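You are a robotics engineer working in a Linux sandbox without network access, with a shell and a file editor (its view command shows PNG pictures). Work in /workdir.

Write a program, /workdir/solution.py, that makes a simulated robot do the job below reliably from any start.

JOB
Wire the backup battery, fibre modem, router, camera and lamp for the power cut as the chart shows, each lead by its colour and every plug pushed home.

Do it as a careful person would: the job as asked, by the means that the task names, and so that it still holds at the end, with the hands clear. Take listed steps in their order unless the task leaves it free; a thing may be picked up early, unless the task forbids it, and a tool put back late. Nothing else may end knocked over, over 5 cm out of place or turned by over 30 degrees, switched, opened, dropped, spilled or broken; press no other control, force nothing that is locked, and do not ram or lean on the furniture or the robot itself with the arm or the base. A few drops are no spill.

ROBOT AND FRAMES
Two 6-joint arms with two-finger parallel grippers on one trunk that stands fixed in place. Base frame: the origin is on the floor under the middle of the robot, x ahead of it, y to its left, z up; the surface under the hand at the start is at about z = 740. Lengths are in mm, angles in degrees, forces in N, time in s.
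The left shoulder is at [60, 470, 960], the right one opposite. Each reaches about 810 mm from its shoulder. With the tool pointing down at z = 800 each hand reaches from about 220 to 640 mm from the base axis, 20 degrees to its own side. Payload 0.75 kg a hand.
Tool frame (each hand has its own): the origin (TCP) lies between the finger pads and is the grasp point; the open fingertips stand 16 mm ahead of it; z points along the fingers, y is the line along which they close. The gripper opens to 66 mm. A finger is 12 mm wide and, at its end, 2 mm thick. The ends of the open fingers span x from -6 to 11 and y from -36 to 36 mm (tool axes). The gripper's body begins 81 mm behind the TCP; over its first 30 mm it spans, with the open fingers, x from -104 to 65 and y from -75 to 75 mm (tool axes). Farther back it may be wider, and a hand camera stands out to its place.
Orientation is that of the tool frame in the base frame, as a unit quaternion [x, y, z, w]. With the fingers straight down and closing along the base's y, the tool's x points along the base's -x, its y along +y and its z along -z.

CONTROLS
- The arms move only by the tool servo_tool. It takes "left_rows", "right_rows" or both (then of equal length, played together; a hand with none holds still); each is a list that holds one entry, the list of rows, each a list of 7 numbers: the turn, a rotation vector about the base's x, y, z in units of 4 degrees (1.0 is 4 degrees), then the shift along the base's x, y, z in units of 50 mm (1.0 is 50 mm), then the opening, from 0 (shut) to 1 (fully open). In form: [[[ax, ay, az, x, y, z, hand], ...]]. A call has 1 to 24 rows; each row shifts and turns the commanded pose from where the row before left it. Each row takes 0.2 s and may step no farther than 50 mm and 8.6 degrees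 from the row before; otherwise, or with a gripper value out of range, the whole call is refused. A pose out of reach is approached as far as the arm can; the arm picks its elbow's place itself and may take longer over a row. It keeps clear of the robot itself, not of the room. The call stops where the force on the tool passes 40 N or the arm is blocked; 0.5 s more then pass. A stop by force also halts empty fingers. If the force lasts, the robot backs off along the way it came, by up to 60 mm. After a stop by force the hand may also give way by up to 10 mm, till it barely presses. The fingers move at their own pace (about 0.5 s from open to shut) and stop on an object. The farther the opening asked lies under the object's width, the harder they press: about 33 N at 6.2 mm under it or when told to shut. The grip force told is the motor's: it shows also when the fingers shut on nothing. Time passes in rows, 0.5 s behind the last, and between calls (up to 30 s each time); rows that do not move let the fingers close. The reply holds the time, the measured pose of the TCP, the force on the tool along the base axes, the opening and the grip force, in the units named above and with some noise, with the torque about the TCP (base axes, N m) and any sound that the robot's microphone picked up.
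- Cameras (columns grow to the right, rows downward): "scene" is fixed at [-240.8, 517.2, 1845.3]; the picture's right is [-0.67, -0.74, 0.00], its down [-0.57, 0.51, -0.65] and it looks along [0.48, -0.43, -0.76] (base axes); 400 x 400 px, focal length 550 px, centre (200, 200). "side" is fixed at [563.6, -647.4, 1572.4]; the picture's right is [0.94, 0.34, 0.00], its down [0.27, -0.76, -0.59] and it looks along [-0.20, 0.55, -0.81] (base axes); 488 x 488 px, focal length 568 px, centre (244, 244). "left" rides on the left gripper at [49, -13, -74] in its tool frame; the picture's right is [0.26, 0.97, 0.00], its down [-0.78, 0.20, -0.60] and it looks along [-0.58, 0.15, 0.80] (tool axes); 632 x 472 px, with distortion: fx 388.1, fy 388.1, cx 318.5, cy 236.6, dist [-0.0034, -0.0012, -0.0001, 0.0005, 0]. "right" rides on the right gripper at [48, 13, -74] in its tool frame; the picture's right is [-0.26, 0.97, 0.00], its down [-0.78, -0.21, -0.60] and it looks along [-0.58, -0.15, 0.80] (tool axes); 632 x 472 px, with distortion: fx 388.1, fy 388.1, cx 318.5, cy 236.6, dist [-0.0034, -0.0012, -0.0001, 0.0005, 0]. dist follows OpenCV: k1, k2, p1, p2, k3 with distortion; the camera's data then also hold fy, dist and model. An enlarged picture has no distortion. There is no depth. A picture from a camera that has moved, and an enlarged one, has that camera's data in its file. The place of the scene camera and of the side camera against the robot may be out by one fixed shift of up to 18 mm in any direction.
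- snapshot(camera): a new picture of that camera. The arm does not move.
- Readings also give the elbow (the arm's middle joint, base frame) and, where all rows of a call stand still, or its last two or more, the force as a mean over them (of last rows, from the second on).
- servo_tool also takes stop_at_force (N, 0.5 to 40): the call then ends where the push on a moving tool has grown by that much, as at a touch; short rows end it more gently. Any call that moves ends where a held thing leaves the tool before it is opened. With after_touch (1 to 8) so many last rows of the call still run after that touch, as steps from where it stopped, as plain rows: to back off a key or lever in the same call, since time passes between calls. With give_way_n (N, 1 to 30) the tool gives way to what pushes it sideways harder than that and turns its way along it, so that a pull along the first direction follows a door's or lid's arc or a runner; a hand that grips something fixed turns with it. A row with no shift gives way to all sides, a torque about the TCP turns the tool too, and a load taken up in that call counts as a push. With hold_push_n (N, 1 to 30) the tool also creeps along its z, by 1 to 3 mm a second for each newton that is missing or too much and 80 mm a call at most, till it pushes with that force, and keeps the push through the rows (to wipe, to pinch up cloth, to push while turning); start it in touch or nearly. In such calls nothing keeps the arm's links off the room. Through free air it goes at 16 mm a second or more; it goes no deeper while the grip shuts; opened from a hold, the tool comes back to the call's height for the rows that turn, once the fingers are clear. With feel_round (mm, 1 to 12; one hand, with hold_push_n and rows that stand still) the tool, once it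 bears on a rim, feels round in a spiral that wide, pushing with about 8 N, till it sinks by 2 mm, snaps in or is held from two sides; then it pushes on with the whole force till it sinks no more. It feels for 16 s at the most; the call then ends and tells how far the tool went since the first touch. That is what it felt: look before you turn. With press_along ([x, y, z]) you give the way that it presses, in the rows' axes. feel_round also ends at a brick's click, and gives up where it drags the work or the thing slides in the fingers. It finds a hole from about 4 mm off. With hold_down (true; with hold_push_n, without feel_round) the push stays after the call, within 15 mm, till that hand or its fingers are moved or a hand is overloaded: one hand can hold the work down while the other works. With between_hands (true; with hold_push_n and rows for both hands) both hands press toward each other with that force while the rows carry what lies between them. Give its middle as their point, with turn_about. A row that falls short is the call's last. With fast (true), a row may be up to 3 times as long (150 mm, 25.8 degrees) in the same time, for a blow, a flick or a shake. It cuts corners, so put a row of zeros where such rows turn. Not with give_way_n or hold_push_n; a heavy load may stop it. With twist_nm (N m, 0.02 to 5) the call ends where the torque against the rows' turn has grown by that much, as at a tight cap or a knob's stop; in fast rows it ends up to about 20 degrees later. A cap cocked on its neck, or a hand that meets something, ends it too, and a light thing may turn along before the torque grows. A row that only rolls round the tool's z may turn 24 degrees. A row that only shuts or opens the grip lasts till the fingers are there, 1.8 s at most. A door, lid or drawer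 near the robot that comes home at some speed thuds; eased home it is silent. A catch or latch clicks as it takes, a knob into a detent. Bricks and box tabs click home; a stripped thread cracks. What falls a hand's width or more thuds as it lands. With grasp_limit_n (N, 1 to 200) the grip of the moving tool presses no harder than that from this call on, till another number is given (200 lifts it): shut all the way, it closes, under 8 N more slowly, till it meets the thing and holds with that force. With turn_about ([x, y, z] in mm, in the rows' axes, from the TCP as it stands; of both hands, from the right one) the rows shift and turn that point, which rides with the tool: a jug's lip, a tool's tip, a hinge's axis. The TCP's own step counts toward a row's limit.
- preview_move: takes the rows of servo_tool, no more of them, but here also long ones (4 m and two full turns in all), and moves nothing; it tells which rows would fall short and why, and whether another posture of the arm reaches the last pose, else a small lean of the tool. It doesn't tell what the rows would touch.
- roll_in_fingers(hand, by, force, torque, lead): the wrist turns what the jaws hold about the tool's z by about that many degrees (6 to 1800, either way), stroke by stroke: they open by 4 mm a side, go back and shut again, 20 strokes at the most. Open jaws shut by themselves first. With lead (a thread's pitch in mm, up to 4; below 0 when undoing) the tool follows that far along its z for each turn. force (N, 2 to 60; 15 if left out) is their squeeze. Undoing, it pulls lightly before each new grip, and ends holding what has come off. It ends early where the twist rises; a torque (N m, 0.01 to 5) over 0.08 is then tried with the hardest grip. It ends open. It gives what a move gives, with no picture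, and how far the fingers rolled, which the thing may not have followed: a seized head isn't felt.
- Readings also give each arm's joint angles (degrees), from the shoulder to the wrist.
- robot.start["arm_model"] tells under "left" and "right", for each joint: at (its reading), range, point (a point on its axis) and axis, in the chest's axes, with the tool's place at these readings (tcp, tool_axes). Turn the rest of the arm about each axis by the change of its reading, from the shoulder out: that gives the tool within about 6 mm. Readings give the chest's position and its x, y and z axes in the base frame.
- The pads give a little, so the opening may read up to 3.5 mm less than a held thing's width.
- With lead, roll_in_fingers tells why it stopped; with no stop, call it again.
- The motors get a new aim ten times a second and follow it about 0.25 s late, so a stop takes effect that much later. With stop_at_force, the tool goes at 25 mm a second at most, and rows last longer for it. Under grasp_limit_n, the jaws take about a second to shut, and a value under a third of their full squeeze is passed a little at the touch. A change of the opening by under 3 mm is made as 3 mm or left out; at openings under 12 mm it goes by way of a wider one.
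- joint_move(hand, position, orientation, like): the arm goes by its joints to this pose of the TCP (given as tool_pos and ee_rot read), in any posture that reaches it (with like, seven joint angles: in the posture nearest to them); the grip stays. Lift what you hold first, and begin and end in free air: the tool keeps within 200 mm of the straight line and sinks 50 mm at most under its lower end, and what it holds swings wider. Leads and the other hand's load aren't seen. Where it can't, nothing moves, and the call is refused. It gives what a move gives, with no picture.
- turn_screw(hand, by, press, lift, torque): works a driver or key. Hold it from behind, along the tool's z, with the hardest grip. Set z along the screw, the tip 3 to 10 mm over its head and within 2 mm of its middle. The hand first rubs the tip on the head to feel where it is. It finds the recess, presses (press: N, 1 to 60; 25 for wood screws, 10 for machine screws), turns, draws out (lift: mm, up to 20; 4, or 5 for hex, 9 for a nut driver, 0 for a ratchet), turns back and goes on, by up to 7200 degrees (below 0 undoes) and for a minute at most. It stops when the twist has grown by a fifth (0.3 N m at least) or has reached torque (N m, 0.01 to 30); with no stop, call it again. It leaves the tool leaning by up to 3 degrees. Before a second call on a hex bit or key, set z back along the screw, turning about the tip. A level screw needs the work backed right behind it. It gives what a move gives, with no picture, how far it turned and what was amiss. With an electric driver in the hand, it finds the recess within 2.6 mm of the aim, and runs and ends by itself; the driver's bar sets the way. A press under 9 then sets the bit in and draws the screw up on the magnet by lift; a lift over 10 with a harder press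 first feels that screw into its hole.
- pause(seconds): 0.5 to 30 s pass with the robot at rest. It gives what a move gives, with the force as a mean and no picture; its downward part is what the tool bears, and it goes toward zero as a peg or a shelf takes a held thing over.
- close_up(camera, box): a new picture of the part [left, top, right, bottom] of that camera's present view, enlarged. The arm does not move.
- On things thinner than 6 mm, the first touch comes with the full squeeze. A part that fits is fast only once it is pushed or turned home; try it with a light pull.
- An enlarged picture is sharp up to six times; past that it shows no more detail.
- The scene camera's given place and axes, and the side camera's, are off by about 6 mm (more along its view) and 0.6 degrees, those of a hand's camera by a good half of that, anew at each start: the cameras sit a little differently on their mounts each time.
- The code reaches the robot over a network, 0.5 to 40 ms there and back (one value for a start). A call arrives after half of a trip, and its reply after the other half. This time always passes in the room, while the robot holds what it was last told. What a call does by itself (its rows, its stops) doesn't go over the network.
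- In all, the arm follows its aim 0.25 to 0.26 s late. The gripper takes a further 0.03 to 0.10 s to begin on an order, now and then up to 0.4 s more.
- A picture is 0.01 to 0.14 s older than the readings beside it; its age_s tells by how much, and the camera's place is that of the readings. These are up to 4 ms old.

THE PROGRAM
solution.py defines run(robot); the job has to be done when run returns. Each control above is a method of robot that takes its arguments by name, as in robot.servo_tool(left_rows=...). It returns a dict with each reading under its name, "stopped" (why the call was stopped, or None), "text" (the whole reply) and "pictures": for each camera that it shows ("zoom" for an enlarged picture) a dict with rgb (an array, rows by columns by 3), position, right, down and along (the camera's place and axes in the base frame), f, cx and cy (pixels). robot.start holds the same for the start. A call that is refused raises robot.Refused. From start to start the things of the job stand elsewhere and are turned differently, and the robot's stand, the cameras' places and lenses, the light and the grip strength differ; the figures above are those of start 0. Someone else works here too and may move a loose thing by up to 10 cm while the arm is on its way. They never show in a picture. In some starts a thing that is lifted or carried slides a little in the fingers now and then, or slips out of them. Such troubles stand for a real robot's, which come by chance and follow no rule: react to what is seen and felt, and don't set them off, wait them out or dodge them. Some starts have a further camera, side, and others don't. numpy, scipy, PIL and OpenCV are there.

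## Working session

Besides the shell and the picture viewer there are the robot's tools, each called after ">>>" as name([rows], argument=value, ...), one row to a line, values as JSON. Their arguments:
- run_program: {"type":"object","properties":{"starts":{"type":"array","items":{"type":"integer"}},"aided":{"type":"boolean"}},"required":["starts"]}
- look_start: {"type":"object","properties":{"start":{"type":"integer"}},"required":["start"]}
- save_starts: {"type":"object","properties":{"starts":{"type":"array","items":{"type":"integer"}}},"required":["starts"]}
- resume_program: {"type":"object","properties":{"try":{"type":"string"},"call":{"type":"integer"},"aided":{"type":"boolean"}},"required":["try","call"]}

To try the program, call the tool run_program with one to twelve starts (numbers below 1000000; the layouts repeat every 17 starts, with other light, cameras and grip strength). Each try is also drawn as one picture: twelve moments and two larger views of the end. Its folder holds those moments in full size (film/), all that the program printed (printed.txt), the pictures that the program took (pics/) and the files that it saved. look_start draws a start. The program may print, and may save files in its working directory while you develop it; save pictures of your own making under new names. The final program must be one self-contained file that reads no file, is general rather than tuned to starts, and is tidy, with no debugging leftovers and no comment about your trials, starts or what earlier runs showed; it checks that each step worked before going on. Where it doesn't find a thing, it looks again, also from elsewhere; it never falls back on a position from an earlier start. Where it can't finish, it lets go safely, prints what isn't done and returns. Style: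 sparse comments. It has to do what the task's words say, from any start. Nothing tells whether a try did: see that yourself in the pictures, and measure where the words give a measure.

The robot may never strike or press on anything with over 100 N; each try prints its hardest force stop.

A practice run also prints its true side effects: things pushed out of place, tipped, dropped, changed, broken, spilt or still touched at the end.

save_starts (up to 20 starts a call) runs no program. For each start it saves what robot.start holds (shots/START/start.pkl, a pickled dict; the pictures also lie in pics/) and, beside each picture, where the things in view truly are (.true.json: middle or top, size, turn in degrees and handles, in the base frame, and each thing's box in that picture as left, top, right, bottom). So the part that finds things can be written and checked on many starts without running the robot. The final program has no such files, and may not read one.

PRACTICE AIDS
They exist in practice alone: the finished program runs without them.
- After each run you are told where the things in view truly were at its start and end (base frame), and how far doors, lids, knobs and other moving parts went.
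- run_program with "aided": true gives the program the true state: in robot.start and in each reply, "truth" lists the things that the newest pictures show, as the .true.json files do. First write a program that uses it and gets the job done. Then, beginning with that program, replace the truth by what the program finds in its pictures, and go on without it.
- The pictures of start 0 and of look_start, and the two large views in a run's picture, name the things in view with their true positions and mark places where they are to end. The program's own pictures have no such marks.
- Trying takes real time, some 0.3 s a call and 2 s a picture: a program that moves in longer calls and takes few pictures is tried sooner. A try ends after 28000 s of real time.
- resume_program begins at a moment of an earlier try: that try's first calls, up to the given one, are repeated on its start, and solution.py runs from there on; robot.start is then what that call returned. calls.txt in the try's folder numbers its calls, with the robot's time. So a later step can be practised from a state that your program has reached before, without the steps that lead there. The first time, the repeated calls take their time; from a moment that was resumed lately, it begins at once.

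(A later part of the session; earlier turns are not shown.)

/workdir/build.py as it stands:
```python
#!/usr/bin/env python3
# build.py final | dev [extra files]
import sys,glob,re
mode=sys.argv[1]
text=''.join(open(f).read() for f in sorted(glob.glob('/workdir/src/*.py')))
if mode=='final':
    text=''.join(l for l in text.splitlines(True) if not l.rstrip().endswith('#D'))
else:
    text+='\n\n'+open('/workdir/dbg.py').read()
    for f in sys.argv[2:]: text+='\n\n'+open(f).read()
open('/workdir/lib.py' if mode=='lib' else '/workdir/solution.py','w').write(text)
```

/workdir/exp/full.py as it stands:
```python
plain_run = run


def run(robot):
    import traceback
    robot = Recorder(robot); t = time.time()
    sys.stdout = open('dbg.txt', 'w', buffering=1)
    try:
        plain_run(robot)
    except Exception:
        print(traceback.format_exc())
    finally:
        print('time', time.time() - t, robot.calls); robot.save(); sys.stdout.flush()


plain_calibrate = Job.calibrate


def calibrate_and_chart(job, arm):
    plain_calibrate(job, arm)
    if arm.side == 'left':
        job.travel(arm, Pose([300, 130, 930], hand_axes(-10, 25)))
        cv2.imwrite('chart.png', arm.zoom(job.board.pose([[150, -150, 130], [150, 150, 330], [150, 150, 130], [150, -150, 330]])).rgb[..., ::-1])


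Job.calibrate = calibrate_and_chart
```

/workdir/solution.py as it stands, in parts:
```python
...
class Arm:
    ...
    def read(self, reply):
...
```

```bash
cd /workdir && cat src/d_space.py src/f_plan.py
```

```text
def device_boxes():
    boxes = [(0, device.depth, device.y - device.width / 2, device.y + device.width / 2, 0, device.height)
             for device in DEVICES.values()]
    router, camera, lamp = (DEVICES[name].y for name in ('ROUTER', 'CAMERA', 'LAMP'))
    return boxes + [(0, 115, -383, 383, 0, 26), (80, 100, router - 75, router + 75, 0, 130),
                    (16, 74, camera - 21, camera + 21, 0, 124), (17, 65, lamp - 23, lamp + 23, 145, 185),
                    (45, 65, lamp - 6, lamp + 6, 0, 160)]


# the devices, the chart behind them and the neighbouring work place, as x, y and z ranges in the board frame
FIXED_BOXES = device_boxes() + [(120, 400, -300, 400, 0, 330), (-300, 400, -900, -490, 0, 260)]
ROBOT_BODY = (-400, 168, -700, 700, 0, 905)


def corners(box):
    return np.array(list(itertools.product(box[0:2], box[2:4], box[4:6])), float)


def wire_frame(vertices):
    """Points along the edges and across the faces of a body with eight corners."""
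    steps = np.array([s for s in itertools.product(*[np.linspace(0, 1, 6)] * 3) if 0 in s or 1 in s])
    weights = np.array([np.prod(np.where(corner, steps, 1 - steps), 1) for corner in itertools.product((0, 1), repeat=3)])
    return weights.T @ np.asarray(vertices, float)


HAND_BODY = np.vstack([
    wire_frame(corners((-24, 24, -77, 77, -96, -69))), wire_frame(corners((38, 64, -25, 25, -93, -68))),
    wire_frame(corners((-38, 24, -26, 26, -225, -96))),
    wire_frame([(x, y, z) for (x, z) in ((-106, -98), (-116, -119), (-45, -117), (-70, -138)) for y in (-26, 26)])])
FINGER = np.vstack([wire_frame([(x, y, z) for z, xs, ys in pair for x in xs for y in ys]) for pair in (
    ((16, (-4, 6), (0, 2.5)), (-42, (-31, 33), (3, 24))), ((-42, (-31, 33), (3, 24)), (-69, (-22, 22), (4, 26))))])


def hand_points(opening):
    finger = FINGER + [0, opening / 2, 0]
    return np.vstack([HAND_BODY, finger, finger * [1, -1, 1]])


def distance_to_boxes(points, boxes):
    boxes = np.asarray(boxes, float)
    roughly = np.maximum(boxes[:, 0::2] - points.max(0), points.min(0) - boxes[:, 1::2]).max(1)
    if roughly.min() > 40:
        return 40
    boxes = boxes[roughly <= 40]
    gaps = np.maximum(boxes[:, 0::2] - points[:, None], points[:, None] - boxes[:, 1::2])
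    return min(40, (np.linalg.norm(np.maximum(gaps, 0), axis=2) + np.minimum(gaps.max(2), 0)).min())


def clearance(board, tool, opening, load=np.zeros((0, 3)), own=None):
    """How far a hand keeps from the devices, the plugs in all sockets but its own, and the robot's body."""
    boxes, points = list(FIXED_BOXES), tool(np.vstack([hand_points(opening), load]))
    for socket in board.filled - {own}:
        y = place_of(socket)
        boxes.append((-38, 0, y - 9, y + 9, SOCKET_HEIGHT - 7, SOCKET_HEIGHT + 6))
    return min(distance_to_boxes(board.pose.local(points), boxes), distance_to_boxes(points, [ROBOT_BODY]))


# back: from the plug's front to the fingertips; rise: their height over its underside; flip: 180 to face the cable
Hold = namedtuple('Hold', 'back pitch roll rise flip play')
# spot: where to lay the plug instead of plugging it in; foot: where to lay the far plug if the whole lead is lifted;
# release: the hold at the spot, which is rolled so that a tipped plug comes to lie flat
Plan = namedtuple('Plan', 'cost arm plug hold socket spot foot release', defaults=(None,) * 3)
FINGERTIP = np.array([3.5, 0, 16])
FIRM_HOLDS = [Hold(back, pitch, roll, .7, 0, play) for back in (12, 9, 16) for pitch in (25, 20, 30, 15, 35, 40, 45)
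              for roll in (0, -10, 10) for play in (6, 3)]
PLAIN_HOLDS = [hold for hold in FIRM_HOLDS if (hold.back, hold.roll, hold.play) == (12, 0, 6)]
LOOSE_HOLDS = [Hold(back, pitch, roll, rise, flip, play)
               for back, rise in ((12, .7), (5, .7), (18, .7), (12, 4.3), (30, .3), (42, 0)) for pitch in (10, -10, 30)
               for roll in (0, -15, 15, -30, 30) for flip in (0, 180) for play in (6, 3)
               if back != 30 or (pitch > 0) == (flip == 0)]
BOOT_HOLDS = [Hold(31, pitch, roll, .3, 0, play) for pitch in (30, 20, 40)
              for roll in (0, -20, 20, -30, 30, -40, 40) for play in (6, 3)]
ASKEW, TIPPED, MOST_ROLL = 12, 35, 45
REACH_ACROSS = 85
MOST_STRIKES = 3
CAUGHT = 80


def held_width(kind, hold):
    length, width, _ = KINDS[kind].body
    return width if hold.back < length + 3 else 6 if hold.back < length + 14 else 4


def opening_for(kind, hold):
    return held_width(kind, hold) + 2 * hold.play


def meets(plug, hold):
    """Whether the higher of two slanted fingers still meets the plug as they shut."""
    height, width = height_of(plug), held_width(plug.kind, hold)
    return hold.rise + (width + hold.play) * abs(np.sin(np.radians(hold.roll))) < min(height, (height + width) / 2, 10) - 2.5


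def grasp_pose(plug, hold):
    """The tool's pose for a hold on a plug that lies on the table."""
    forward = plug.pose.R[:, 0]
    slope = np.degrees(np.arcsin(forward[2])) * (hold.back < 25) * (-1 if hold.flip else 1)
    axes = hand_axes(plug.pose.yaw + hold.flip, hold.pitch + slope, hold.roll)
    above = hold.rise + 5 * abs(axes[2, 0]) + opening_for(plug.kind, hold) / 2 * abs(axes[2, 1])
    return Pose(plug.pose([-hold.back, 0, 0]) + UP * (above - height_of(plug) / 2) - axes @ FINGERTIP, axes)


def nominal_in_hand(kind, hold):
    """A plug's pose in the tool's frame once the fingers have squared it."""
    plug = Plug(1, None, kind, Pose(np.zeros(3), np.eye(3)))
    return grasp_pose(plug, hold._replace(roll=0)).inverse()


def gate_pose(arm, mouth, in_hand):
    """The tool's pose before a socket from which the camera sees its mouth, and the held plug against the bare board."""
    behind, _, above = in_hand.local(arm.mount.p)
    rise = np.clip(75 * (above - 5) / -behind - 26, -5, 20)
    return (mouth @ in_hand.inverse()).shifted(mouth.R @ [-75, -17 * arm.sign, rise])


def backed_off(tool, distance):
    return tool.shifted(-tool.R[:, 2] * distance)


def cheapest(plans):
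    return min(filter(None, plans), key=lambda plan: plan.cost, default=None)


def strip(pose, along, across):
    """Points on both sides of a pose's x axis, 1 mm apart unless the ranges give a step."""
    x, y = np.meshgrid(np.arange(*along), np.r_[np.arange(*across), -np.arange(*across)], indexing='ij')
    return pose(np.stack([x, y, 0 * x], -1))


def pieces(mask, least_area):
    _, numbers, stats, _ = cv2.connectedComponentsWithStats(mask.astype(np.uint8))
    return numbers * (stats[numbers, cv2.CC_STAT_AREA] >= least_area)


class Planner:
    """Chooses from the map of the table what to do next, with which arm and by which hold."""

    def __init__(self, board):
        self.board, self.known = board, {}
        self.labels = self.loop_distance = self.crowding = self.on_top = None
        self.setbacks, self.steps, self.strikes = [], Counter(), Counter()

    def study(self, colour):
        """Works out how far each cell is from the loops of the other plugged leads, and how crowded it is."""
        others = (self.labels >= 0) & (self.labels != COLOURS.index(colour))
        loops = others & np.isin(self.labels, [COLOURS.index(socket.colour) for socket in self.board.filled])
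        loops &= pieces(cv2.dilate(loops.astype(np.uint8), disc(3)), 600) > 0
        self.loop_distance = np.minimum(cv2.distanceTransform((~loops).astype(np.uint8), cv2.DIST_L2, 3), 40)
        self.crowding = sum(100 * cv2.blur(others.astype(np.float32), size) for size in ((49, 35), (97, 67)))
        self.crowding += 40 - self.loop_distance

    def cells(self, image, points, outside=UNSEEN):
        index = (self.board.pose.local(points)[..., :2] - ZONE[0::2]).round().astype(int)
        inside = ((index >= 0) & (index < image.shape)).all(-1)
        index = np.clip(index, 0, np.array(image.shape) - 1)
        return np.where(inside, image[index[..., 0], index[..., 1]], outside)

    def patch(self, pose, along, across):
        return self.cells(self.labels, strip(pose, along, across))

    def near_loop(self, pose, along, half_width):
        return self.cells(self.loop_distance, strip(pose, along, (.5, half_width)), 40).min() < 3

    def covered(self, plug, hold):
        """Whether a loop lies on the part of a plug that would stand out ahead of the fingers."""
        kind = KINDS[plug.kind]
        return self.near_loop(plug.pose, (-hold.back, kind.tip[0]), kind.body[1] / 2)

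    def pieces_of(self, colour):
        return pieces((self.labels == COLOURS.index(colour)) | (self.labels == SHADED) & (colour == 'black'), 40)

    def unbroken(self, plugs):
        """Whether the map shows a lead all the way from plug to plug, so that nothing lies over it."""
        first, second = self.cells(self.pieces_of(plugs[0].colour), [plug.pose([-12, 0, 0]) for plug in plugs])
        return first == second > 0

    def trapped(self, plug):
        """Whether a plug has slid under a loop, which then cuts its lead in two on the map."""
        parts = self.pieces_of(plug.colour)
        own = parts == max(1, np.median(self.cells(parts, strip(plug.pose, (-20, 0), (.5, 4)))))
        ends = [cv2.dilate(part.astype(np.uint8), disc(5)) > 0 for part in (own, (parts > 0) & ~own)]
        cuts = ends[0] & ends[1] & (self.loop_distance == 0)
        return self.cells(cuts, strip(plug.pose, (-110, -8), (.5, 50)), False).any()

    def outlook(self, pose, first):
        """A cost for where a plug is dragged or pushed to when the other end of its lead goes into a socket."""
        drag = np.linalg.norm(pose.p - self.board.mouth(first).p) + 55 - LEAD_LENGTHS[first.colour]
        rest = -drag if drag > 0 else min(-drag / 4, 30)
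        along = np.r_[rest - np.array([40, 15, -10]), np.linspace(0, rest, 4) - 12]
        costs = self.cells(self.crowding, pose(np.outer(along, [1, 0, 0])), 50)
        return costs[:3].mean() + costs[3:].mean() / 3 + abs(rest) / 20

    def lying(self, plug, x, y, yaw):
        return self.board.pose @ Pose([x, y, KINDS[plug.kind].body[2] / 2], heading(yaw))

    def clutter(self, plug, hold):
        """A cost for the other cables that the fingers would land on or pinch; loops count most."""
        half, own = held_width(plug.kind, hold) / 2, COLOURS.index(plug.colour)
        on_top, middle, beside = (self.patch(plug.pose, (-hold.back - 6, -hold.back + 7), across)
                                  for across in ((.5, half - 1), (.5, half + 3), (half + 3, half + hold.play + 3.5)))
        area = ((middle >= 0) & (middle != own)).sum() + (beside >= 0).sum()
        if hold.rise > 4:
            area = .1 * area + ((on_top >= 0) & (on_top != own)).sum()
        caught = self.near_loop(plug.pose, (-hold.back - 8, -hold.back + 9), half + hold.play + 3)
        return area + CAUGHT * caught + 20 * self.covered(plug, hold) + 150 * ((on_top == own).mean() < .25)

    def strain(self, arm, tools, opening, needed=3., own=None):
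        """A cost for poses near the arm's limits or near an obstacle; infinite if there is no room."""
        slack = min(arm.slack(tool) for tool in tools)
        room = min(clearance(self.board, tool, opening, own=own) for tool in tools) if slack > 0 else 0
        if slack <= 0 or room < needed or np.ptp([arm.solve(tool)[3] for tool in tools]) > np.radians(70):
            return np.inf
        return max(0, 12 - slack) + max(0, 7 - room)

    def plugging_strain(self, arm, socket, hold):
        key = arm.side, socket, hold.back, hold.pitch, frozenset(self.board.filled)
            mouth, in_hand = self.board.mouth(socket), nominal_in_hand(socket.kind, hold)
            home = mouth @ in_hand.inverse()
            ways = [home, home.shifted(mouth.R[:, 0] * -30), gate_pose(arm, mouth, in_hand)]
            self.known[key] = self.strain(arm, ways, KINDS[socket.kind].body[1] + 6, 1.5, socket)

    def picking_strain(self, arm, plug, hold):
        tool = grasp_pose(plug, hold)
        ways = [tool, backed_off(tool, 30), backed_off(tool, 30).shifted(UP * 30)]
        return self.strain(arm, ways, opening_for(plug.kind, hold))

    def twists(self, arm, plug, hold, goal, release):
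        """Whether carrying a plug to a pose would put a turn into its cable."""
        return arm.long_way_round(grasp_pose(plug, hold), grasp_pose(plug._replace(pose=goal), release))

    def convenient(self, spot, socket):
        """Whether some arm can take a plug from a spot to its socket with room to spare, even if it lies a little turned."""
        key = socket, *spot.p.round(), round(spot.yaw), frozenset(self.board.filled)
            plugs = [Plug(1, socket.colour, socket.kind, spot.varied(np.r_[0, 0, 0, 0, 0, yaw])) for yaw in (0, -15, 15)]
            self.known[key] = any(self.plugging_strain(arm, socket, hold) < 12
                                  and all(self.picking_strain(arm, plug, hold) < 8 for plug in plugs)
                                  for arm in self.board.arms for hold in PLAIN_HOLDS)

    def penalty(self, socket, arm, hold):
        """A cost for doing again what has failed before."""
        return sum(8 * ((failed.arm, failed.hold.back) == (arm, hold.back)) + 4 * (failed.hold.pitch == hold.pitch)
                   for failed in self.setbacks if failed.socket == socket)

    def ranked(self, plug, socket, arms, holds, awkwardness):
        """Arms and holds with what they cost before the reach is checked, cheapest first."""
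        clutter, options = {}, []
        for arm, hold in itertools.product(arms, [hold for hold in holds if meets(plug, hold)]):
            key = hold.back, hold.rise, hold.play
            if key not in clutter:
                clutter[key] = self.clutter(plug, hold)
            options.append((awkwardness(hold) + clutter[key] + self.penalty(socket, arm, hold), arm, hold))
        return sorted(options, key=lambda option: option[0])

    def direct(self, plug, socket, arms, limit=35.):
        """A plan to take a plug straight to its socket."""
        def awkwardness(hold):
            return {12: 0, 9: 3, 16: 11}[hold.back] + abs(hold.pitch - 25) / 3 + abs(hold.roll) + 6 - hold.play

        holds = [hold for hold in FIRM_HOLDS if KINDS[plug.kind].round or not hold.roll]
        best = Plan(limit, None, plug, None, socket)
        for cost, arm, hold in self.ranked(plug, socket, arms, holds, awkwardness):
            cost += self.plugging_strain(arm, socket, hold) if cost < best.cost else 0
            cost += self.picking_strain(arm, plug, hold) if cost < best.cost else 0
            if cost < best.cost and not self.twists(arm, plug, hold, self.board.mouth(socket), hold._replace(roll=0)):
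                best = best._replace(cost=cost, arm=arm, hold=hold)
        return best if best.arm else None

    def loose_holds(self, plug, socket, arm, flips=(0, 180)):
        """The best few plans for taking a plug that is only to be moved, cheapest first."""
        def awkwardness(hold):
            return (abs(hold.back - 12) / 3 + abs(hold.pitch - 15) / 8 + abs(hold.roll) / 4 + hold.rise * 2 + hold.flip / 30
                    + 6 - hold.play)

        holds = [hold for hold in LOOSE_HOLDS if hold.flip in flips]
        if abs(plug.roll) > TIPPED:
            holds = [hold for hold in BOOT_HOLDS if abs(folded(hold.roll - plug.roll)) < MOST_ROLL + 12]
        ranked = self.ranked(plug, socket, [arm], holds, awkwardness)
        plans = (Plan(cost + self.picking_strain(arm, plug, hold), arm, plug, hold, socket) for cost, _, hold in ranked)
        return sorted(itertools.islice((plan for plan in plans if plan.cost < np.inf), 8), key=lambda plan: plan.cost)

    def put_at(self, plans, spot, foot=None):
        """The cheapest of some plans when the plug is to be laid down at a spot."""
        for plan in plans:
            release, laid = plan.hold, plan.plug._replace(pose=spot, roll=0)
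            if abs(plan.plug.roll) > TIPPED:
                roll = np.clip(folded(plan.hold.roll - plan.plug.roll), -MOST_ROLL, MOST_ROLL)
                release = plan.hold._replace(roll=roll, rise=2 + abs(plan.hold.pitch) / 8, play=3)
            strain = self.picking_strain(plan.arm, laid, release)
            if strain < 8 and (foot or not self.twists(plan.arm, plan.plug, plan.hold, spot, release)):
                return plan._replace(cost=plan.cost + strain, spot=spot, foot=foot, release=release)
        return None

    def spots(self, plug, socket):
        """Free places for a plug with a cost for each, cheapest first."""
        own, start, mouth = COLOURS.index(plug.colour), self.board.pose.inverse() @ plug.pose, self.board.mouth(socket)
        anchors = [self.board.mouth(other)([-35, 0, 0]) for other in self.plugged(plug.colour)]
        places = []
        for x, y, yaw in itertools.product(range(-190, -60, 15), range(-400, 360, 20), range(-90, 91, 30)):
            spot, moved = self.lying(plug, x, y, yaw), np.hypot(x - start.p[0], y - start.p[1])
            taut = any(np.linalg.norm(spot([-35, 0, 0]) - anchor) > LEAD_LENGTHS[plug.colour] - 115 for anchor in anchors)
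            if 25 < moved < 420 and not taut:
                cells, turned = self.patch(spot, (-40, 20, 2), (1, 22, 2)), abs((yaw - start.yaw + 180) % 360 - 180)
                crowding = ((cells >= 0) & (cells != own)).sum() / 3 + (cells == UNSEEN).mean() * 20
                crowding += self.cells(self.crowding, spot([-12, 0, 0]), 50) / 2
                places.append((crowding + moved / 25 + turned / 15 + np.linalg.norm(spot.p - mouth.p) / 50, spot))
        return sorted(places, key=lambda place: place[0])

    def shifting(self, plans):
        """Completes one of some plans for taking a plug with a place nearby where it is easy to take."""
        for cost, spot in self.spots(plans[0].plug, plans[0].socket) if plans else []:
            plan = self.put_at(plans, spot)
            if plan and self.convenient(spot, plan.socket):
                return plan._replace(cost=plan.cost + cost)
        return None

    def lanes(self, plan, near, far):
        """Where an arm can lay a lead out toward the other side: a cost, the held plug's place and the far plug's."""
        span, way = LEAD_LENGTHS[plan.plug.colour], -plan.arm.sign
        last, lanes = way * REACH_ACROSS - self.board.pose.p[1], []
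        for x, y, slant in itertools.product(range(-200, -109, 10), range(-420, 361, 20), range(-60, 61, 20)):
            slack = max(0, way * (y - last) + span)
            end = np.array([x + slant + .5 * slack, y + way * (span - slack)])
            if slack < 240 and -220 <= end[0] <= -100 and -420 < end[1] < 360:
                spot = self.lying(plan.plug, *end, way * (90 - min(slack / 2, 70)))
                foot = self.lying(plan.plug, x, y, -90 * way)
                at_spot, at_foot = self.cells(self.crowding, [spot([-12, 0, 0]), foot([-20, 0, 0])], 50)
                cost = min(at_spot + self.outlook(foot, near), at_foot + self.outlook(spot, far)) + (at_spot + at_foot) / 4
                lanes.append((cost + slack / 4 + (abs(x + 160) + abs(end[0] + 160)) / 30, spot, foot))
        return sorted(lanes, key=lambda lane: lane[0])

    def laying(self, plans):
        """Completes one of some plans for taking a plug with a lane for its whole lead."""
        if not plans:
            return None
        socket = plans[0].socket
        near, far = sorted((socket, mate_of(socket)), key=lambda end: plans[0].arm.sign * place_of(end))
        extra = 45 * (near.kind != socket.kind) + 10 * sum(failed.socket == socket for failed in self.setbacks)
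        for cost, spot, foot in self.lanes(plans[0], near, far):
            plan = self.convenient(foot, far) and self.convenient(spot, near) and self.put_at(plans, spot, foot)
            if plan:
                return plan._replace(cost=plan.cost + cost + extra)
        return None

    def regrips(self, plug, socket):
        """Plans for taking hold of a plug in its socket, cheapest first."""
        plans = [Plan(self.plugging_strain(arm, socket, hold) + abs(hold.pitch - 25) / 3 + self.penalty(socket, arm, hold),
                      arm, plug, hold, socket) for arm in self.board.arms for hold in PLAIN_HOLDS]
        return sorted((plan for plan in plans if plan.cost < np.inf), key=lambda plan: plan.cost)

    def plugged(self, colour):
        return [socket for socket in SOCKETS if socket.colour == colour and socket in self.board.filled]

    def pairs(self, colour):
        """A lead's plugs on the table with the sockets that they are meant for, from left to right."""
        sockets = [socket for socket in SOCKETS if socket.colour == colour and socket not in self.board.filled]
        plugs = find_plugs(self.labels, colour, self.board)[:len(sockets)]
        if len({socket.kind for socket in sockets}) == 2:
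            plugs.sort(key=lambda plug: -(self.patch(plug.pose, (-22, 0), (.5, 10)) == COLOURS.index(colour)).sum())
            if len(plugs) == 1:
                sockets = [socket for socket in sockets if socket.kind == plugs[0].kind]
        elif len(plugs) == len(sockets):
            plugs.sort(key=lambda plug: -plug.pose.p[1])
        else:
            sockets = sockets[::1 if plugs and plugs[0].pose.yaw > 0 else -1]
        return [(plug._replace(kind=socket.kind), socket) for plug, socket in zip(plugs, sockets)]

    def first_end(self, colour, pairs):
        """Lays a lead out afresh unless it lies on top, the right way round and so that both ends will be easy to take."""
        plugs, arms = [plug for plug, _ in pairs], self.board.arms
        plans = filter(None, (self.direct(plug, socket, arms) for plug, socket in pairs))
        plan = cheapest(plan._replace(cost=plan.cost + sum(self.outlook(plug.pose, plan.socket) for plug in plugs
                                                           if plug is not plan.plug)) for plan in plans)
        easy = len(plugs) == 2 and plan and plan.cost < 40 and self.unbroken(plugs)
        backward = len(plugs) == 2 and plugs[0].pose.p[1] < plugs[1].pose.p[1] and self.steps[colour] < 8
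        if backward or self.strikes[colour] >= MOST_STRIKES or not (easy or colour == self.on_top):
            return cheapest(self.laying(self.loose_holds(plug, socket, arm, [0])) for plug, socket in pairs for arm in arms)
        return plan

    def second_end(self, colour, pairs, first):
        """Takes a lead's second plug to its socket or to a better place. If it is caught, the lead is begun anew."""
        arms = self.board.arms
        if colour == self.on_top and self.strikes[colour] < MOST_STRIKES:
            if not pairs:
                return None
            plug, socket = pairs[0]
            plan = (self.direct(plug, socket, arms)
                    or cheapest(self.shifting(self.loose_holds(plug, socket, arm)) for arm in arms))
            if plan and plan.cost < CAUGHT and not self.trapped(plug):
                return plan
        regrips = self.regrips(Plug(1, colour, first.kind, self.board.mouth(first)), first)
        return cheapest(self.laying([plan for plan in regrips if plan.arm is arm]) for arm in arms)

    def plan_for(self, colour):
        self.study(colour)
        pairs, plugged = self.pairs(colour), self.plugged(colour)
        print('   lead', colour, self.strikes[colour], [(round(plug.score, 2), plug.kind, *self.board.pose.local(plug.pose.p)[:2].round().tolist(), round(plug.pose.yaw)) for plug, _ in pairs])  #D
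        if plugged:
            return self.second_end(colour, pairs, plugged[0])
        return self.first_end(colour, pairs) or cheapest(self.shifting(self.loose_holds(plug, socket, arm))
                                                         for plug, socket in pairs for arm in self.board.arms)

    def next_plan(self):
        """Finishes a lead before the next, and takes those near the board before loops hang over them."""
        def begun(colour):
            return colour == self.on_top or bool(self.plugged(colour))

        def turn_of(colour):
            rows = np.r_[0, np.nonzero(self.labels == COLOURS.index(colour))[0]]
            return self.steps[colour] // 12, colour != self.on_top, not begun(colour), -np.percentile(rows, 70)

        for colour in sorted((colour for colour in COLOURS if len(self.plugged(colour)) < 2), key=turn_of):
            plan = self.plan_for(colour)
            if plan or begun(colour):
                self.steps[colour] += 1
                self.strikes[colour] += 1
                self.on_top = colour if colour == self.on_top else None
                return plan
        return None

    def revised(self, plan, plug):
        """A plan of the same sort for a plug that has been seen from close by."""
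        self.study(plug.colour)
        arm, socket = plan.arm, plan.socket if plug.kind == plan.socket.kind else mate_of(plan.socket)
        if (plan.foot or socket != plan.socket) and abs(plug.roll) <= TIPPED:
            return self.laying(self.loose_holds(plug, socket, arm, [0]))
        ready = abs(plug.roll) <= TIPPED and (plan.spot is None or plug.colour == self.on_top)
        plan = ready and self.direct(plug, socket, [arm], 42) or self.shifting(self.loose_holds(plug, socket, arm))
        return None if plan and plan.cost >= CAUGHT and self.plugged(plug.colour) else plan
```

```bash
cd /workdir && cp -r src src_old7 && ./build.py dev exp/full.py && python3 -c "import ast;ast.parse(open('solution.py').read())"
```

```text
(no output)
```

>>> run_program(starts=[54,55,56,57,58,59,60,61,62,63,64,65])

```text
start 54: the program ran to its end; ended at 1812 s after 1196 calls; force stops 0; side effects: none; picture: runs/033_start54/film.png
truly, at the start (base frame, mm): yellow lead middle [515.0, 51.0, 743.0]; yellow plug middle [509.0, 236.0, 746.0], turned 2.0 degrees; yellow plug middle [518.0, -134.0, 746.0], turned 179.0 degrees; white lead middle [427.0, -144.0, 743.0]; white plug middle [443.0, 58.0, 745.0], turned -5.0 degrees; white plug middle [409.0, -343.0, 744.0], turned 175.0 degrees; black lead middle [493.0, -72.0, 743.0]; black plug middle [503.0, 131.0, 746.0], turned -5.0 degrees; black plug middle [467.0, -273.0, 746.0], turned 168.0 degrees; green lead middle [438.0, -229.0, 743.0]; green plug middle [466.0, -5.0, 745.0], turned -5.0 degrees; green plug middle [389.0, -448.0, 744.0], turned 164.0 degrees; red lead middle [406.0, -10.0, 743.0]; red plug middle [417.0, 238.0, 746.0], turned -3.0 degrees; red plug middle [394.0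, -259.0, 746.0], turned 177.0 degrees; blue lead middle [296.0, -68.0, 743.0]
truly, at the end (base frame, mm): yellow lead middle [435.0, 179.0, 762.0]; yellow plug middle [529.0, 111.0, 780.0], turned -90.0 degrees; yellow plug middle [529.0, 248.0, 780.0], turned -90.0 degrees; white lead middle [427.0, -249.0, 764.0]; white plug middle [527.0, -159.0, 781.0], turned -86.0 degrees; white plug middle [526.0, -331.0, 780.0], turned -98.0 degrees; black lead middle [429.0, -24.0, 760.0]; black plug middle [527.0, -112.0, 780.0], turned -90.0 degrees; black plug middle [528.0, 65.0, 780.0], turned -90.0 degrees; green lead middle [424.0, -298.0, 759.0]; green plug middle [527.0, -204.0, 780.0], turned -91.0 degrees; green plug middle [526.0, -426.0, 780.0], turned -96.0 degrees; red lead middle [415.0, 63.0, 758.0]; red plug middle [528.0, -66.0, 780.0], turned -90.0 degrees; red plug middle [527.0, 202.0, 781.0], turned -88.0 degrees; blue lead middle [409.0, -138.0, 760.0]

start 55: the program ran to its end; ended at 3831 s after 2400 calls; force stops 0; side effects: wj green lead b is still touched; picture: runs/033_start55/film.png
truly, at the start (base frame, mm): yellow lead middle [402.0, 75.0, 746.0]; yellow plug middle [450.0, 247.0, 746.0], turned -2.0 degrees; yellow plug middle [289.0, -65.0, 748.0], turned 130.0 degrees; white lead middle [431.0, -110.0, 744.0]; white plug middle [458.0, 88.0, 748.0], turned 0.0 degrees; white plug middle [387.0, -304.0, 744.0], turned 172.0 degrees; black lead middle [451.0, -43.0, 745.0]; black plug middle [457.0, 157.0, 746.0], turned 4.0 degrees; black plug middle [413.0, -242.0, 746.0], turned 170.0 degrees; green lead middle [376.0, -143.0, 743.0]; green plug middle [390.0, 83.0, 745.0], turned -4.0 degrees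; green plug middle [360.0, -367.0, 744.0], turned 176.0 degrees; red lead middle [304.0, 10.0, 743.0]; red plug middle [317.0, 258.0, 746.0], turned -3.0 degrees; red plug middle [288.0, -239.0, 746.0], turned 177.0 degrees; blue lead middle [315.0, -82.0, 743.0]
truly, at the end (base frame, mm): yellow lead middle [386.0, 225.0, 761.0]; yellow plug middle [479.0, 161.0, 780.0], turned -90.0 degrees; yellow plug middle [479.0, 298.0, 780.0], turned -90.0 degrees; white lead middle [447.0, -161.0, 778.0]; white plug middle [477.0, -108.0, 780.0], turned 91.0 degrees; white plug middle [477.0, -281.0, 780.0], turned 84.0 degrees; black lead middle [391.0, -10.0, 770.0]; black plug middle [477.0, -62.0, 779.0], turned -82.0 degrees; black plug middle [477.0, 115.0, 779.0], turned -92.0 degrees; green lead middle [370.0, -181.0, 753.0]; green plug middle [477.0, -154.0, 780.0], turned -89.0 degrees; green plug middle [337.0, -339.0, 747.0], turned -121.0 degrees; red lead middle [364.0, 113.0, 759.0]; red plug middle [478.0, -16.0, 780.0], turned -90.0 degrees; red plug middle [478.0, 252.0, 780.0], turned -89.0 degrees; blue lead middle [360.0, -91.0, 757.0]

start 56: the program ran to its end; ended at 2421 s after 1611 calls; force stops 6, the hardest at 40 N; side effects: none; picture: runs/033_start56/film.png
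truly, at the start (base frame, mm): yellow lead middle [484.0, 171.0, 743.0]; yellow plug middle [472.0, 354.0, 746.0], turned 7.0 degrees; yellow plug middle [472.0, -13.0, 746.0], turned 176.0 degrees; white lead middle [500.0, -178.0, 743.0]; white plug middle [520.0, 23.0, 745.0], turned -9.0 degrees; white plug middle [484.0, -377.0, 744.0], turned 174.0 degrees; black lead middle [463.0, 121.0, 744.0]; black plug middle [433.0, 321.0, 746.0], turned 2.0 degrees; black plug middle [471.0, -79.0, 746.0], turned 170.0 degrees; green lead middle [431.0, -64.0, 743.0]; green plug middle [381.0, 157.0, 745.0], turned 12.0 degrees; green plug middle [471.0, -284.0, 744.0], turned -170.0 degrees; red lead middle [353.0, 31.0, 744.0]; red plug middle [356.0, 278.0, 746.0], turned -3.0 degrees; red plug middle [302.0, -207.0, 746.0], turned 151.0 degrees; blue lead middle [326.0, -53.0, 743.0]
truly, at the end (base frame, mm): yellow lead middle [436.0, 328.0, 761.0]; yellow plug middle [529.0, 261.0, 780.0], turned -89.0 degrees; yellow plug middle [529.0, 398.0, 780.0], turned -90.0 degrees; white lead middle [431.0, -95.0, 759.0]; white plug middle [527.0, -8.0, 780.0], turned -91.0 degrees; black lead middle [429.0, 126.0, 763.0]; black plug middle [527.0, 38.0, 780.0], turned 90.0 degrees; black plug middle [527.0, 215.0, 781.0], turned 92.0 degrees; green lead middle [422.0, -165.0, 759.0]; green plug middle [527.0, -54.0, 780.0], turned -90.0 degrees; green plug middle [527.0, -278.0, 780.0], turned -91.0 degrees; red lead middle [414.0, 218.0, 758.0]; red plug middle [527.0, 84.0, 780.0], turned -90.0 degrees; red plug middle [528.0, 352.0, 780.0], turned -90.0 degrees; blue lead middle [410.0, 15.0, 759.0]; blue plug middle [529.0, 169.0, 781.0], turned -91.0 degrees

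start 57: the program ran to its end; ended at 3190 s after 1996 calls; force stops 0; side effects: none; picture: runs/033_start57/film.png
truly, at the start (base frame, mm): yellow lead middle [367.0, -42.0, 744.0]; yellow plug middle [309.0, 133.0, 746.0], turned 10.0 degrees; yellow plug middle [430.0, -215.0, 746.0], turned -165.0 degrees; white lead middle [453.0, -283.0, 743.0]; white plug middle [452.0, -81.0, 745.0], turned 0.0 degrees; white plug middle [451.0, -482.0, 744.0], turned 180.0 degrees; black lead middle [389.0, -87.0, 744.0]; black plug middle [378.0, 115.0, 746.0], turned 10.0 degrees; black plug middle [403.0, -288.0, 746.0], turned -165.0 degrees; green lead middle [360.0, -223.0, 744.0]; green plug middle [466.0, -28.0, 745.0], turned -42.0 degrees; green plug middle [308.0, -439.0, 744.0], turned 171.0 degrees; red lead middle [280.0, 32.0, 743.0]; red plug middle [320.0, 277.0, 746.0], turned -10.0 degrees; red plug middle [238.0, -213.0, 746.0], turned 170.0 degrees; blue lead middle [322.0, -24.0, 743.0]
truly, at the end (base frame, mm): yellow lead middle [385.0, 179.0, 761.0]; yellow plug middle [479.0, 111.0, 780.0], turned -90.0 degrees; yellow plug middle [479.0, 248.0, 780.0], turned -90.0 degrees; white lead middle [380.0, -245.0, 759.0]; white plug middle [477.0, -158.0, 780.0], turned -91.0 degrees; white plug middle [477.0, -333.0, 779.0], turned -90.0 degrees; black lead middle [380.0, -31.0, 761.0]; black plug middle [478.0, -112.0, 780.0], turned 92.0 degrees; black plug middle [478.0, 65.0, 780.0], turned -89.0 degrees; green lead middle [329.0, -283.0, 745.0]; green plug middle [337.0, -57.0, 749.0], turned 89.0 degrees; green plug middle [332.0, -508.0, 746.0], turned 104.0 degrees; red lead middle [364.0, 69.0, 759.0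]; red plug middle [476.0, 202.0, 779.0], turned -90.0 degrees; red plug middle [478.0, -66.0, 780.0], turned -90.0 degrees; blue lead middle [359.0, -132.0, 757.0]

start 58: the program ran to its end; ended at 3426 s after 1934 calls; force stops 5, the hardest at 41 N; side effects: none; picture: runs/033_start58/film.png
truly, at the start (base frame, mm): yellow lead middle [419.0, 41.0, 743.0]; yellow plug middle [415.0, 225.0, 746.0], turned 1.0 degrees; yellow plug middle [422.0, -144.0, 746.0], turned -179.0 degrees; white lead middle [334.0, -65.0, 745.0]; white plug middle [383.0, 131.0, 745.0], turned -16.0 degrees; white plug middle [285.0, -258.0, 744.0], turned 167.0 degrees; black lead middle [347.0, 25.0, 745.0]; black plug middle [333.0, 227.0, 746.0], turned 4.0 degrees; black plug middle [361.0, -178.0, 746.0], turned -176.0 degrees; green lead middle [335.0, -205.0, 743.0]; green plug middle [312.0, 16.0, 745.0], turned -6.0 degrees; green plug middle [327.0, -423.0, 744.0], turned 165.0 degrees; red lead middle [377.0, -74.0, 743.0]; red plug middle [322.0, 167.0, 746.0], turned 8.0 degrees; red plug middle [427.0, -318.0, 746.0], turned -167.0 degrees; blue lead middle [266.0, -74.0, 743.0]
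truly, at the end (base frame, mm): yellow lead middle [387.0, 228.0, 760.0]; yellow plug middle [479.0, 298.0, 780.0], turned -90.0 degrees; yellow plug middle [479.0, 161.0, 780.0], turned -89.0 degrees; white lead middle [379.0, -185.0, 764.0]; white plug middle [477.0, -108.0, 780.0], turned -90.0 degrees; white plug middle [477.0, -282.0, 779.0], turned -94.0 degrees; black lead middle [378.0, 16.0, 768.0]; black plug middle [477.0, -62.0, 780.0], turned 90.0 degrees; black plug middle [477.0, 114.0, 780.0], turned 92.0 degrees; green lead middle [378.0, -250.0, 765.0]; green plug middle [477.0, -154.0, 780.0], turned -90.0 degrees; green plug middle [476.0, -378.0, 780.0], turned -90.0 degrees; red lead middle [372.0, 95.0, 759.0]; red plug middle [476.0, -15.0, 781.0], turned -93.0 degrees; red plug middle [477.0, 253.0, 780.0], turned -93.0 degrees; blue lead middle [361.0, -83.0, 759.0]

start 59: the program ran to its end; ended at 1598 s after 1062 calls; force stops 0; side effects: none; picture: runs/033_start59/film.png
truly, at the start (base frame, mm): yellow lead middle [427.0, 127.0, 743.0]; yellow plug middle [428.0, 312.0, 746.0], turned -1.0 degrees; yellow plug middle [424.0, -58.0, 746.0], turned 179.0 degrees; white lead middle [403.0, -219.0, 744.0]; white plug middle [394.0, -17.0, 745.0], turned 1.0 degrees; white plug middle [415.0, -419.0, 744.0], turned -176.0 degrees; black lead middle [367.0, -3.0, 744.0]; black plug middle [324.0, 195.0, 746.0], turned 6.0 degrees; black plug middle [418.0, -199.0, 746.0], turned -169.0 degrees; green lead middle [295.0, -200.0, 743.0]; green plug middle [317.0, 25.0, 745.0], turned -6.0 degrees; green plug middle [273.0, -424.0, 744.0], turned 174.0 degrees; red lead middle [337.0, -40.0, 743.0]; red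 plug middle [380.0, 204.0, 746.0], turned -8.0 degrees; red plug middle [304.0, -286.0, 746.0], turned 170.0 degrees; blue lead middle [262.0, 33.0, 743.0]
truly, at the end (base frame, mm): yellow lead middle [387.0, 228.0, 760.0]; yellow plug middle [479.0, 298.0, 780.0], turned -90.0 degrees; yellow plug middle [479.0, 161.0, 780.0], turned -90.0 degrees; white lead middle [380.0, -196.0, 760.0]; white plug middle [477.0, -108.0, 780.0], turned -90.0 degrees; white plug middle [477.0, -283.0, 780.0], turned -90.0 degrees; black lead middle [377.0, 23.0, 760.0]; black plug middle [476.0, -62.0, 780.0], turned -89.0 degrees; black plug middle [477.0, 115.0, 779.0], turned -94.0 degrees; green lead middle [373.0, -265.0, 759.0]; green plug middle [477.0, -154.0, 780.0], turned -90.0 degrees; green plug middle [477.0, -378.0, 780.0], turned -90.0 degrees; red lead middle [364.0, 119.0, 757.0]; red plug middle [477.0, -16.0, 779.0], turned -90.0 degrees; red plug middle [477.0, 252.0, 779.0], turned -90.0 degrees; blue lead middle [359.0, -81.0, 759.0]

start 60: the program ran to its end; ended at 2069 s after 1374 calls; force stops 0; side effects: none; picture: runs/033_start60/film.png
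truly, at the start (base frame, mm): yellow lead middle [480.0, 76.0, 744.0]; yellow plug middle [443.0, 257.0, 746.0], turned 8.0 degrees; yellow plug middle [518.0, -105.0, 746.0], turned -169.0 degrees; white lead middle [424.0, -137.0, 743.0]; white plug middle [422.0, 65.0, 745.0], turned 0.0 degrees; white plug middle [424.0, -336.0, 744.0], turned -180.0 degrees; black lead middle [490.0, 30.0, 743.0]; black plug middle [503.0, 231.0, 746.0], turned 1.0 degrees; black plug middle [468.0, -171.0, 746.0], turned -175.0 degrees; green lead middle [357.0, -31.0, 743.0]; green plug middle [357.0, 195.0, 745.0], turned -2.0 degrees; green plug middle [364.0, -255.0, 744.0], turned -179.0 degrees; red lead middle [356.0, 118.0, 743.0]; red plug middle [299.0, 359.0, 746.0], turned 11.0 degrees; red plug middle [406.0, -125.0, 746.0], turned -174.0 degrees; blue lead middle [309.0, -120.0, 743.0]
truly, at the end (base frame, mm): yellow lead middle [437.0, 276.0, 761.0]; yellow plug middle [529.0, 348.0, 780.0], turned -90.0 degrees; yellow plug middle [529.0, 211.0, 780.0], turned -90.0 degrees; white lead middle [430.0, -145.0, 759.0]; white plug middle [527.0, -58.0, 780.0], turned -90.0 degrees; white plug middle [526.0, -233.0, 780.0], turned -89.0 degrees; black lead middle [428.0, 71.0, 761.0]; black plug middle [527.0, -12.0, 780.0], turned -90.0 degrees; black plug middle [528.0, 165.0, 780.0], turned -91.0 degrees; green lead middle [422.0, -214.0, 758.0]; green plug middle [527.0, -104.0, 780.0], turned -90.0 degrees; green plug middle [527.0, -328.0, 779.0], turned -90.0 degrees; red lead middle [414.0, 168.0, 757.0]; red plug middle [527.0, 34.0, 779.0], turned -90.0 degrees; red plug middle [527.0, 302.0, 779.0], turned -90.0 degrees; blue lead middle [409.0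, -31.0, 759.0]

start 61: the program ran to its end; ended at 3850 s after 2400 calls; force stops 0; side effects: none; picture: runs/033_start61/film.png
truly, at the start (base frame, mm): yellow lead middle [472.0, 30.0, 743.0]; yellow plug middle [459.0, 215.0, 746.0], turned 4.0 degrees; yellow plug middle [482.0, -154.0, 746.0], turned -176.0 degrees; white lead middle [501.0, -273.0, 743.0]; white plug middle [507.0, -71.0, 745.0], turned -2.0 degrees; white plug middle [493.0, -473.0, 744.0], turned 178.0 degrees; black lead middle [426.0, -143.0, 743.0]; black plug middle [429.0, 61.0, 746.0], turned -2.0 degrees; black plug middle [420.0, -346.0, 746.0], turned 179.0 degrees; green lead middle [401.0, -245.0, 743.0]; green plug middle [390.0, -19.0, 745.0], turned 0.0 degrees; green plug middle [423.0, -469.0, 744.0], turned -172.0 degrees; red lead middle [366.0, -53.0, 743.0]; red plug middle [403.0, 193.0, 746.0], turned -9.0 degrees; red plug middle [326.0, -298.0, 746.0], turned 171.0 degrees; blue lead middle [330.0, -96.0, 743.0]
truly, at the end (base frame, mm): yellow lead middle [439.0, 137.0, 760.0]; yellow plug middle [529.0, 198.0, 780.0], turned -90.0 degrees; yellow plug middle [529.0, 61.0, 780.0], turned -90.0 degrees; white lead middle [434.0, -295.0, 767.0]; white plug middle [527.0, -208.0, 780.0], turned -90.0 degrees; white plug middle [527.0, -383.0, 780.0], turned -90.0 degrees; black lead middle [443.0, -108.0, 768.0]; black plug middle [527.0, -162.0, 780.0], turned -90.0 degrees; black plug middle [528.0, 15.0, 780.0], turned -94.0 degrees; green lead middle [333.0, -320.0, 744.0]; green plug middle [341.0, -102.0, 746.0], turned 0.0 degrees; green plug middle [382.0, -534.0, 746.0], turned -150.0 degrees; red lead middle [417.0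, 18.0, 758.0]; red plug middle [527.0, 152.0, 780.0], turned -92.0 degrees; red plug middle [527.0, -116.0, 780.0], turned -98.0 degrees; blue lead middle [416.0, -204.0, 763.0]

start 62: the program ran to its end; ended at 3200 s after 2090 calls; force stops 5, the hardest at 40 N; side effects: none; picture: runs/033_start62/film.png
truly, at the start (base frame, mm): yellow lead middle [390.0, -30.0, 744.0]; yellow plug middle [392.0, 154.0, 746.0], turned -5.0 degrees; yellow plug middle [425.0, -210.0, 747.0], turned -160.0 degrees; white lead middle [403.0, -324.0, 743.0]; white plug middle [407.0, -122.0, 745.0], turned 1.0 degrees; white plug middle [396.0, -523.0, 744.0], turned 179.0 degrees; black lead middle [309.0, -91.0, 746.0]; black plug middle [345.0, 105.0, 746.0], turned -19.0 degrees; black plug middle [329.0, -291.0, 746.0], turned -168.0 degrees; green lead middle [305.0, -269.0, 743.0]; green plug middle [349.0, -47.0, 745.0], turned -14.0 degrees; green plug middle [267.0, -490.0, 744.0], turned 173.0 degrees; red lead middle [306.0, -36.0, 743.0]; red plug middle [261.0, 209.0, 746.0], turned 11.0 degrees; red plug middle [362.0, -278.0, 746.0], turned -169.0 degrees; blue lead middle [293.0, -126.0, 744.0]
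truly, at the end (base frame, mm): yellow lead middle [337.0, 130.0, 760.0]; yellow plug middle [429.0, 198.0, 780.0], turned -90.0 degrees; yellow plug middle [429.0, 61.0, 780.0], turned -89.0 degrees; white lead middle [330.0, -294.0, 760.0]; white plug middle [427.0, -208.0, 780.0], turned -90.0 degrees; white plug middle [427.0, -383.0, 779.0], turned -92.0 degrees; black lead middle [329.0, -66.0, 763.0]; black plug middle [427.0, -162.0, 780.0], turned -86.0 degrees; black plug middle [428.0, 15.0, 780.0], turned 94.0 degrees; green lead middle [321.0, -351.0, 761.0]; green plug middle [427.0, -254.0, 780.0], turned -89.0 degrees; green plug middle [426.0, -475.0, 779.0], turned -100.0 degrees; red lead middle [318.0, 3.0, 757.0]; red plug middle [426.0, -116.0, 780.0], turned -91.0 degrees; red plug middle [428.0, 152.0, 780.0], turned -90.0 degrees; blue lead middle [309.0, -182.0, 760.0]

start 63: the program ran to its end; ended at 2032 s after 1318 calls; force stops 1, the hardest at 40 N; side effects: none; picture: runs/033_start63/film.png
truly, at the start (base frame, mm): yellow lead middle [490.0, 189.0, 743.0]; yellow plug middle [474.0, 373.0, 746.0], turned 5.0 degrees; yellow plug middle [504.0, 4.0, 746.0], turned -175.0 degrees; white lead middle [473.0, -22.0, 743.0]; white plug middle [445.0, 178.0, 745.0], turned 9.0 degrees; white plug middle [498.0, -220.0, 744.0], turned -172.0 degrees; black lead middle [439.0, 67.0, 747.0]; black plug middle [495.0, 262.0, 746.0], turned -15.0 degrees; black plug middle [382.0, -127.0, 746.0], turned 169.0 degrees; green lead middle [461.0, -105.0, 743.0]; green plug middle [443.0, 120.0, 745.0], turned 10.0 degrees; green plug middle [471.0, -329.0, 744.0], turned -176.0 degrees; red lead middle [436.0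, 95.0, 745.0]; red plug middle [382.0, 337.0, 746.0], turned 11.0 degrees; red plug middle [475.0, -149.0, 746.0], turned 176.0 degrees; blue lead middle [302.0, -75.0, 743.0]
truly, at the end (base frame, mm): yellow lead middle [435.0, 278.0, 761.0]; yellow plug middle [529.0, 211.0, 780.0], turned -89.0 degrees; yellow plug middle [529.0, 348.0, 780.0], turned -90.0 degrees; white lead middle [430.0, -146.0, 759.0]; white plug middle [527.0, -58.0, 780.0], turned -90.0 degrees; white plug middle [526.0, -233.0, 779.0], turned -90.0 degrees; black lead middle [429.0, 76.0, 759.0]; black plug middle [527.0, -12.0, 779.0], turned -94.0 degrees; black plug middle [528.0, 165.0, 780.0], turned -89.0 degrees; green lead middle [422.0, -215.0, 758.0]; green plug middle [527.0, -104.0, 779.0], turned -90.0 degrees; green plug middle [527.0, -328.0, 780.0], turned -90.0 degrees; red lead middle [414.0, 167.0, 759.0]; red plug middle [527.0, 34.0, 780.0], turned -90.0 degrees; red plug middle [527.0, 302.0, 781.0], turned -89.0 degrees; blue lead middle [410.0, -32.0, 759.0]

start 64: the program ran to its end; ended at 1832 s after 1150 calls; force stops 1, the hardest at 40 N; side effects: none; picture: runs/033_start64/film.png
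truly, at the start (base frame, mm): yellow lead middle [444.0, -15.0, 743.0]; yellow plug middle [452.0, 169.0, 746.0], turned -5.0 degrees; yellow plug middle [456.0, -199.0, 746.0], turned -171.0 degrees; white lead middle [441.0, -231.0, 743.0]; white plug middle [467.0, -31.0, 745.0], turned -10.0 degrees; white plug middle [423.0, -430.0, 744.0], turned 177.0 degrees; black lead middle [396.0, -130.0, 743.0]; black plug middle [340.0, 65.0, 746.0], turned 16.0 degrees; black plug middle [449.0, -327.0, 746.0], turned -165.0 degrees; green lead middle [330.0, -331.0, 743.0]; green plug middle [338.0, -105.0, 745.0], turned -2.0 degrees; green plug middle [321.0, -555.0, 744.0], turned -178.0 degrees; red lead middle [264.0, -85.0, 743.0]; red plug middle [238.0, 163.0, 746.0], turned 4.0 degrees; red plug middle [291.0, -332.0, 746.0], turned -174.0 degrees; blue lead middle [295.0, -199.0, 743.0]
truly, at the end (base frame, mm): yellow lead middle [385.0, 130.0, 762.0]; yellow plug middle [479.0, 61.0, 780.0], turned -90.0 degrees; yellow plug middle [479.0, 198.0, 780.0], turned -90.0 degrees; white lead middle [380.0, -294.0, 759.0]; white plug middle [477.0, -208.0, 780.0], turned -91.0 degrees; white plug middle [476.0, -383.0, 779.0], turned -90.0 degrees; black lead middle [379.0, -79.0, 761.0]; black plug middle [477.0, -162.0, 780.0], turned -90.0 degrees; green lead middle [372.0, -365.0, 759.0]; green plug middle [476.0, -254.0, 780.0], turned -90.0 degrees; green plug middle [477.0, -478.0, 780.0], turned -90.0 degrees; red lead middle [365.0, 16.0, 758.0]; red plug middle [478.0, 152.0, 779.0], turned -91.0 degrees; red plug middle [478.0, -116.0, 780.0], turned -90.0 degrees; blue lead middle [360.0, -185.0, 758.0]; blue plug middle [479.0, -337.0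, 780.0], turned -91.0 degrees

start 65: the program ran to its end; ended at 1762 s after 1138 calls; force stops 0; side effects: none; picture: runs/033_start65/film.png
truly, at the start (base frame, mm): yellow lead middle [433.0, 83.0, 743.0]; yellow plug middle [439.0, 268.0, 746.0], turned -2.0 degrees; yellow plug middle [424.0, -102.0, 746.0], turned 178.0 degrees; white lead middle [422.0, -236.0, 743.0]; white plug middle [385.0, -37.0, 745.0], turned 14.0 degrees; white plug middle [453.0, -433.0, 744.0], turned -171.0 degrees; black lead middle [321.0, 35.0, 744.0]; black plug middle [336.0, 238.0, 746.0], turned -4.0 degrees; black plug middle [305.0, -167.0, 746.0], turned 177.0 degrees; green lead middle [396.0, -48.0, 743.0]; green plug middle [450.0, 172.0, 745.0], turned -13.0 degrees; green plug middle [337.0, -264.0, 744.0], turned 165.0 degrees; red lead middle [323.0, 80.0, 743.0]; red plug middle [303.0, 328.0, 746.0], turned 4.0 degrees; red plug middle [341.0, -168.0, 746.0], turned -176.0 degrees; blue lead middle [269.0, -196.0, 743.0]
truly, at the end (base frame, mm): yellow lead middle [385.0, 228.0, 762.0]; yellow plug middle [479.0, 161.0, 780.0], turned -89.0 degrees; yellow plug middle [479.0, 298.0, 780.0], turned -90.0 degrees; white lead middle [380.0, -195.0, 759.0]; white plug middle [477.0, -108.0, 780.0], turned -91.0 degrees; white plug middle [477.0, -283.0, 779.0], turned -90.0 degrees; black lead middle [378.0, 27.0, 763.0]; black plug middle [477.0, 115.0, 779.0], turned -90.0 degrees; black plug middle [478.0, -62.0, 780.0], turned -90.0 degrees; green lead middle [372.0, -267.0, 758.0]; green plug middle [477.0, -154.0, 780.0], turned -90.0 degrees; green plug middle [476.0, -378.0, 779.0], turned -91.0 degrees; red lead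 middle [365.0, 116.0, 757.0]; red plug middle [478.0, -16.0, 780.0], turned -90.0 degrees; red plug middle [478.0, 252.0, 780.0], turned -91.0 degrees; blue lead middle [359.0, -87.0, 758.0]
```

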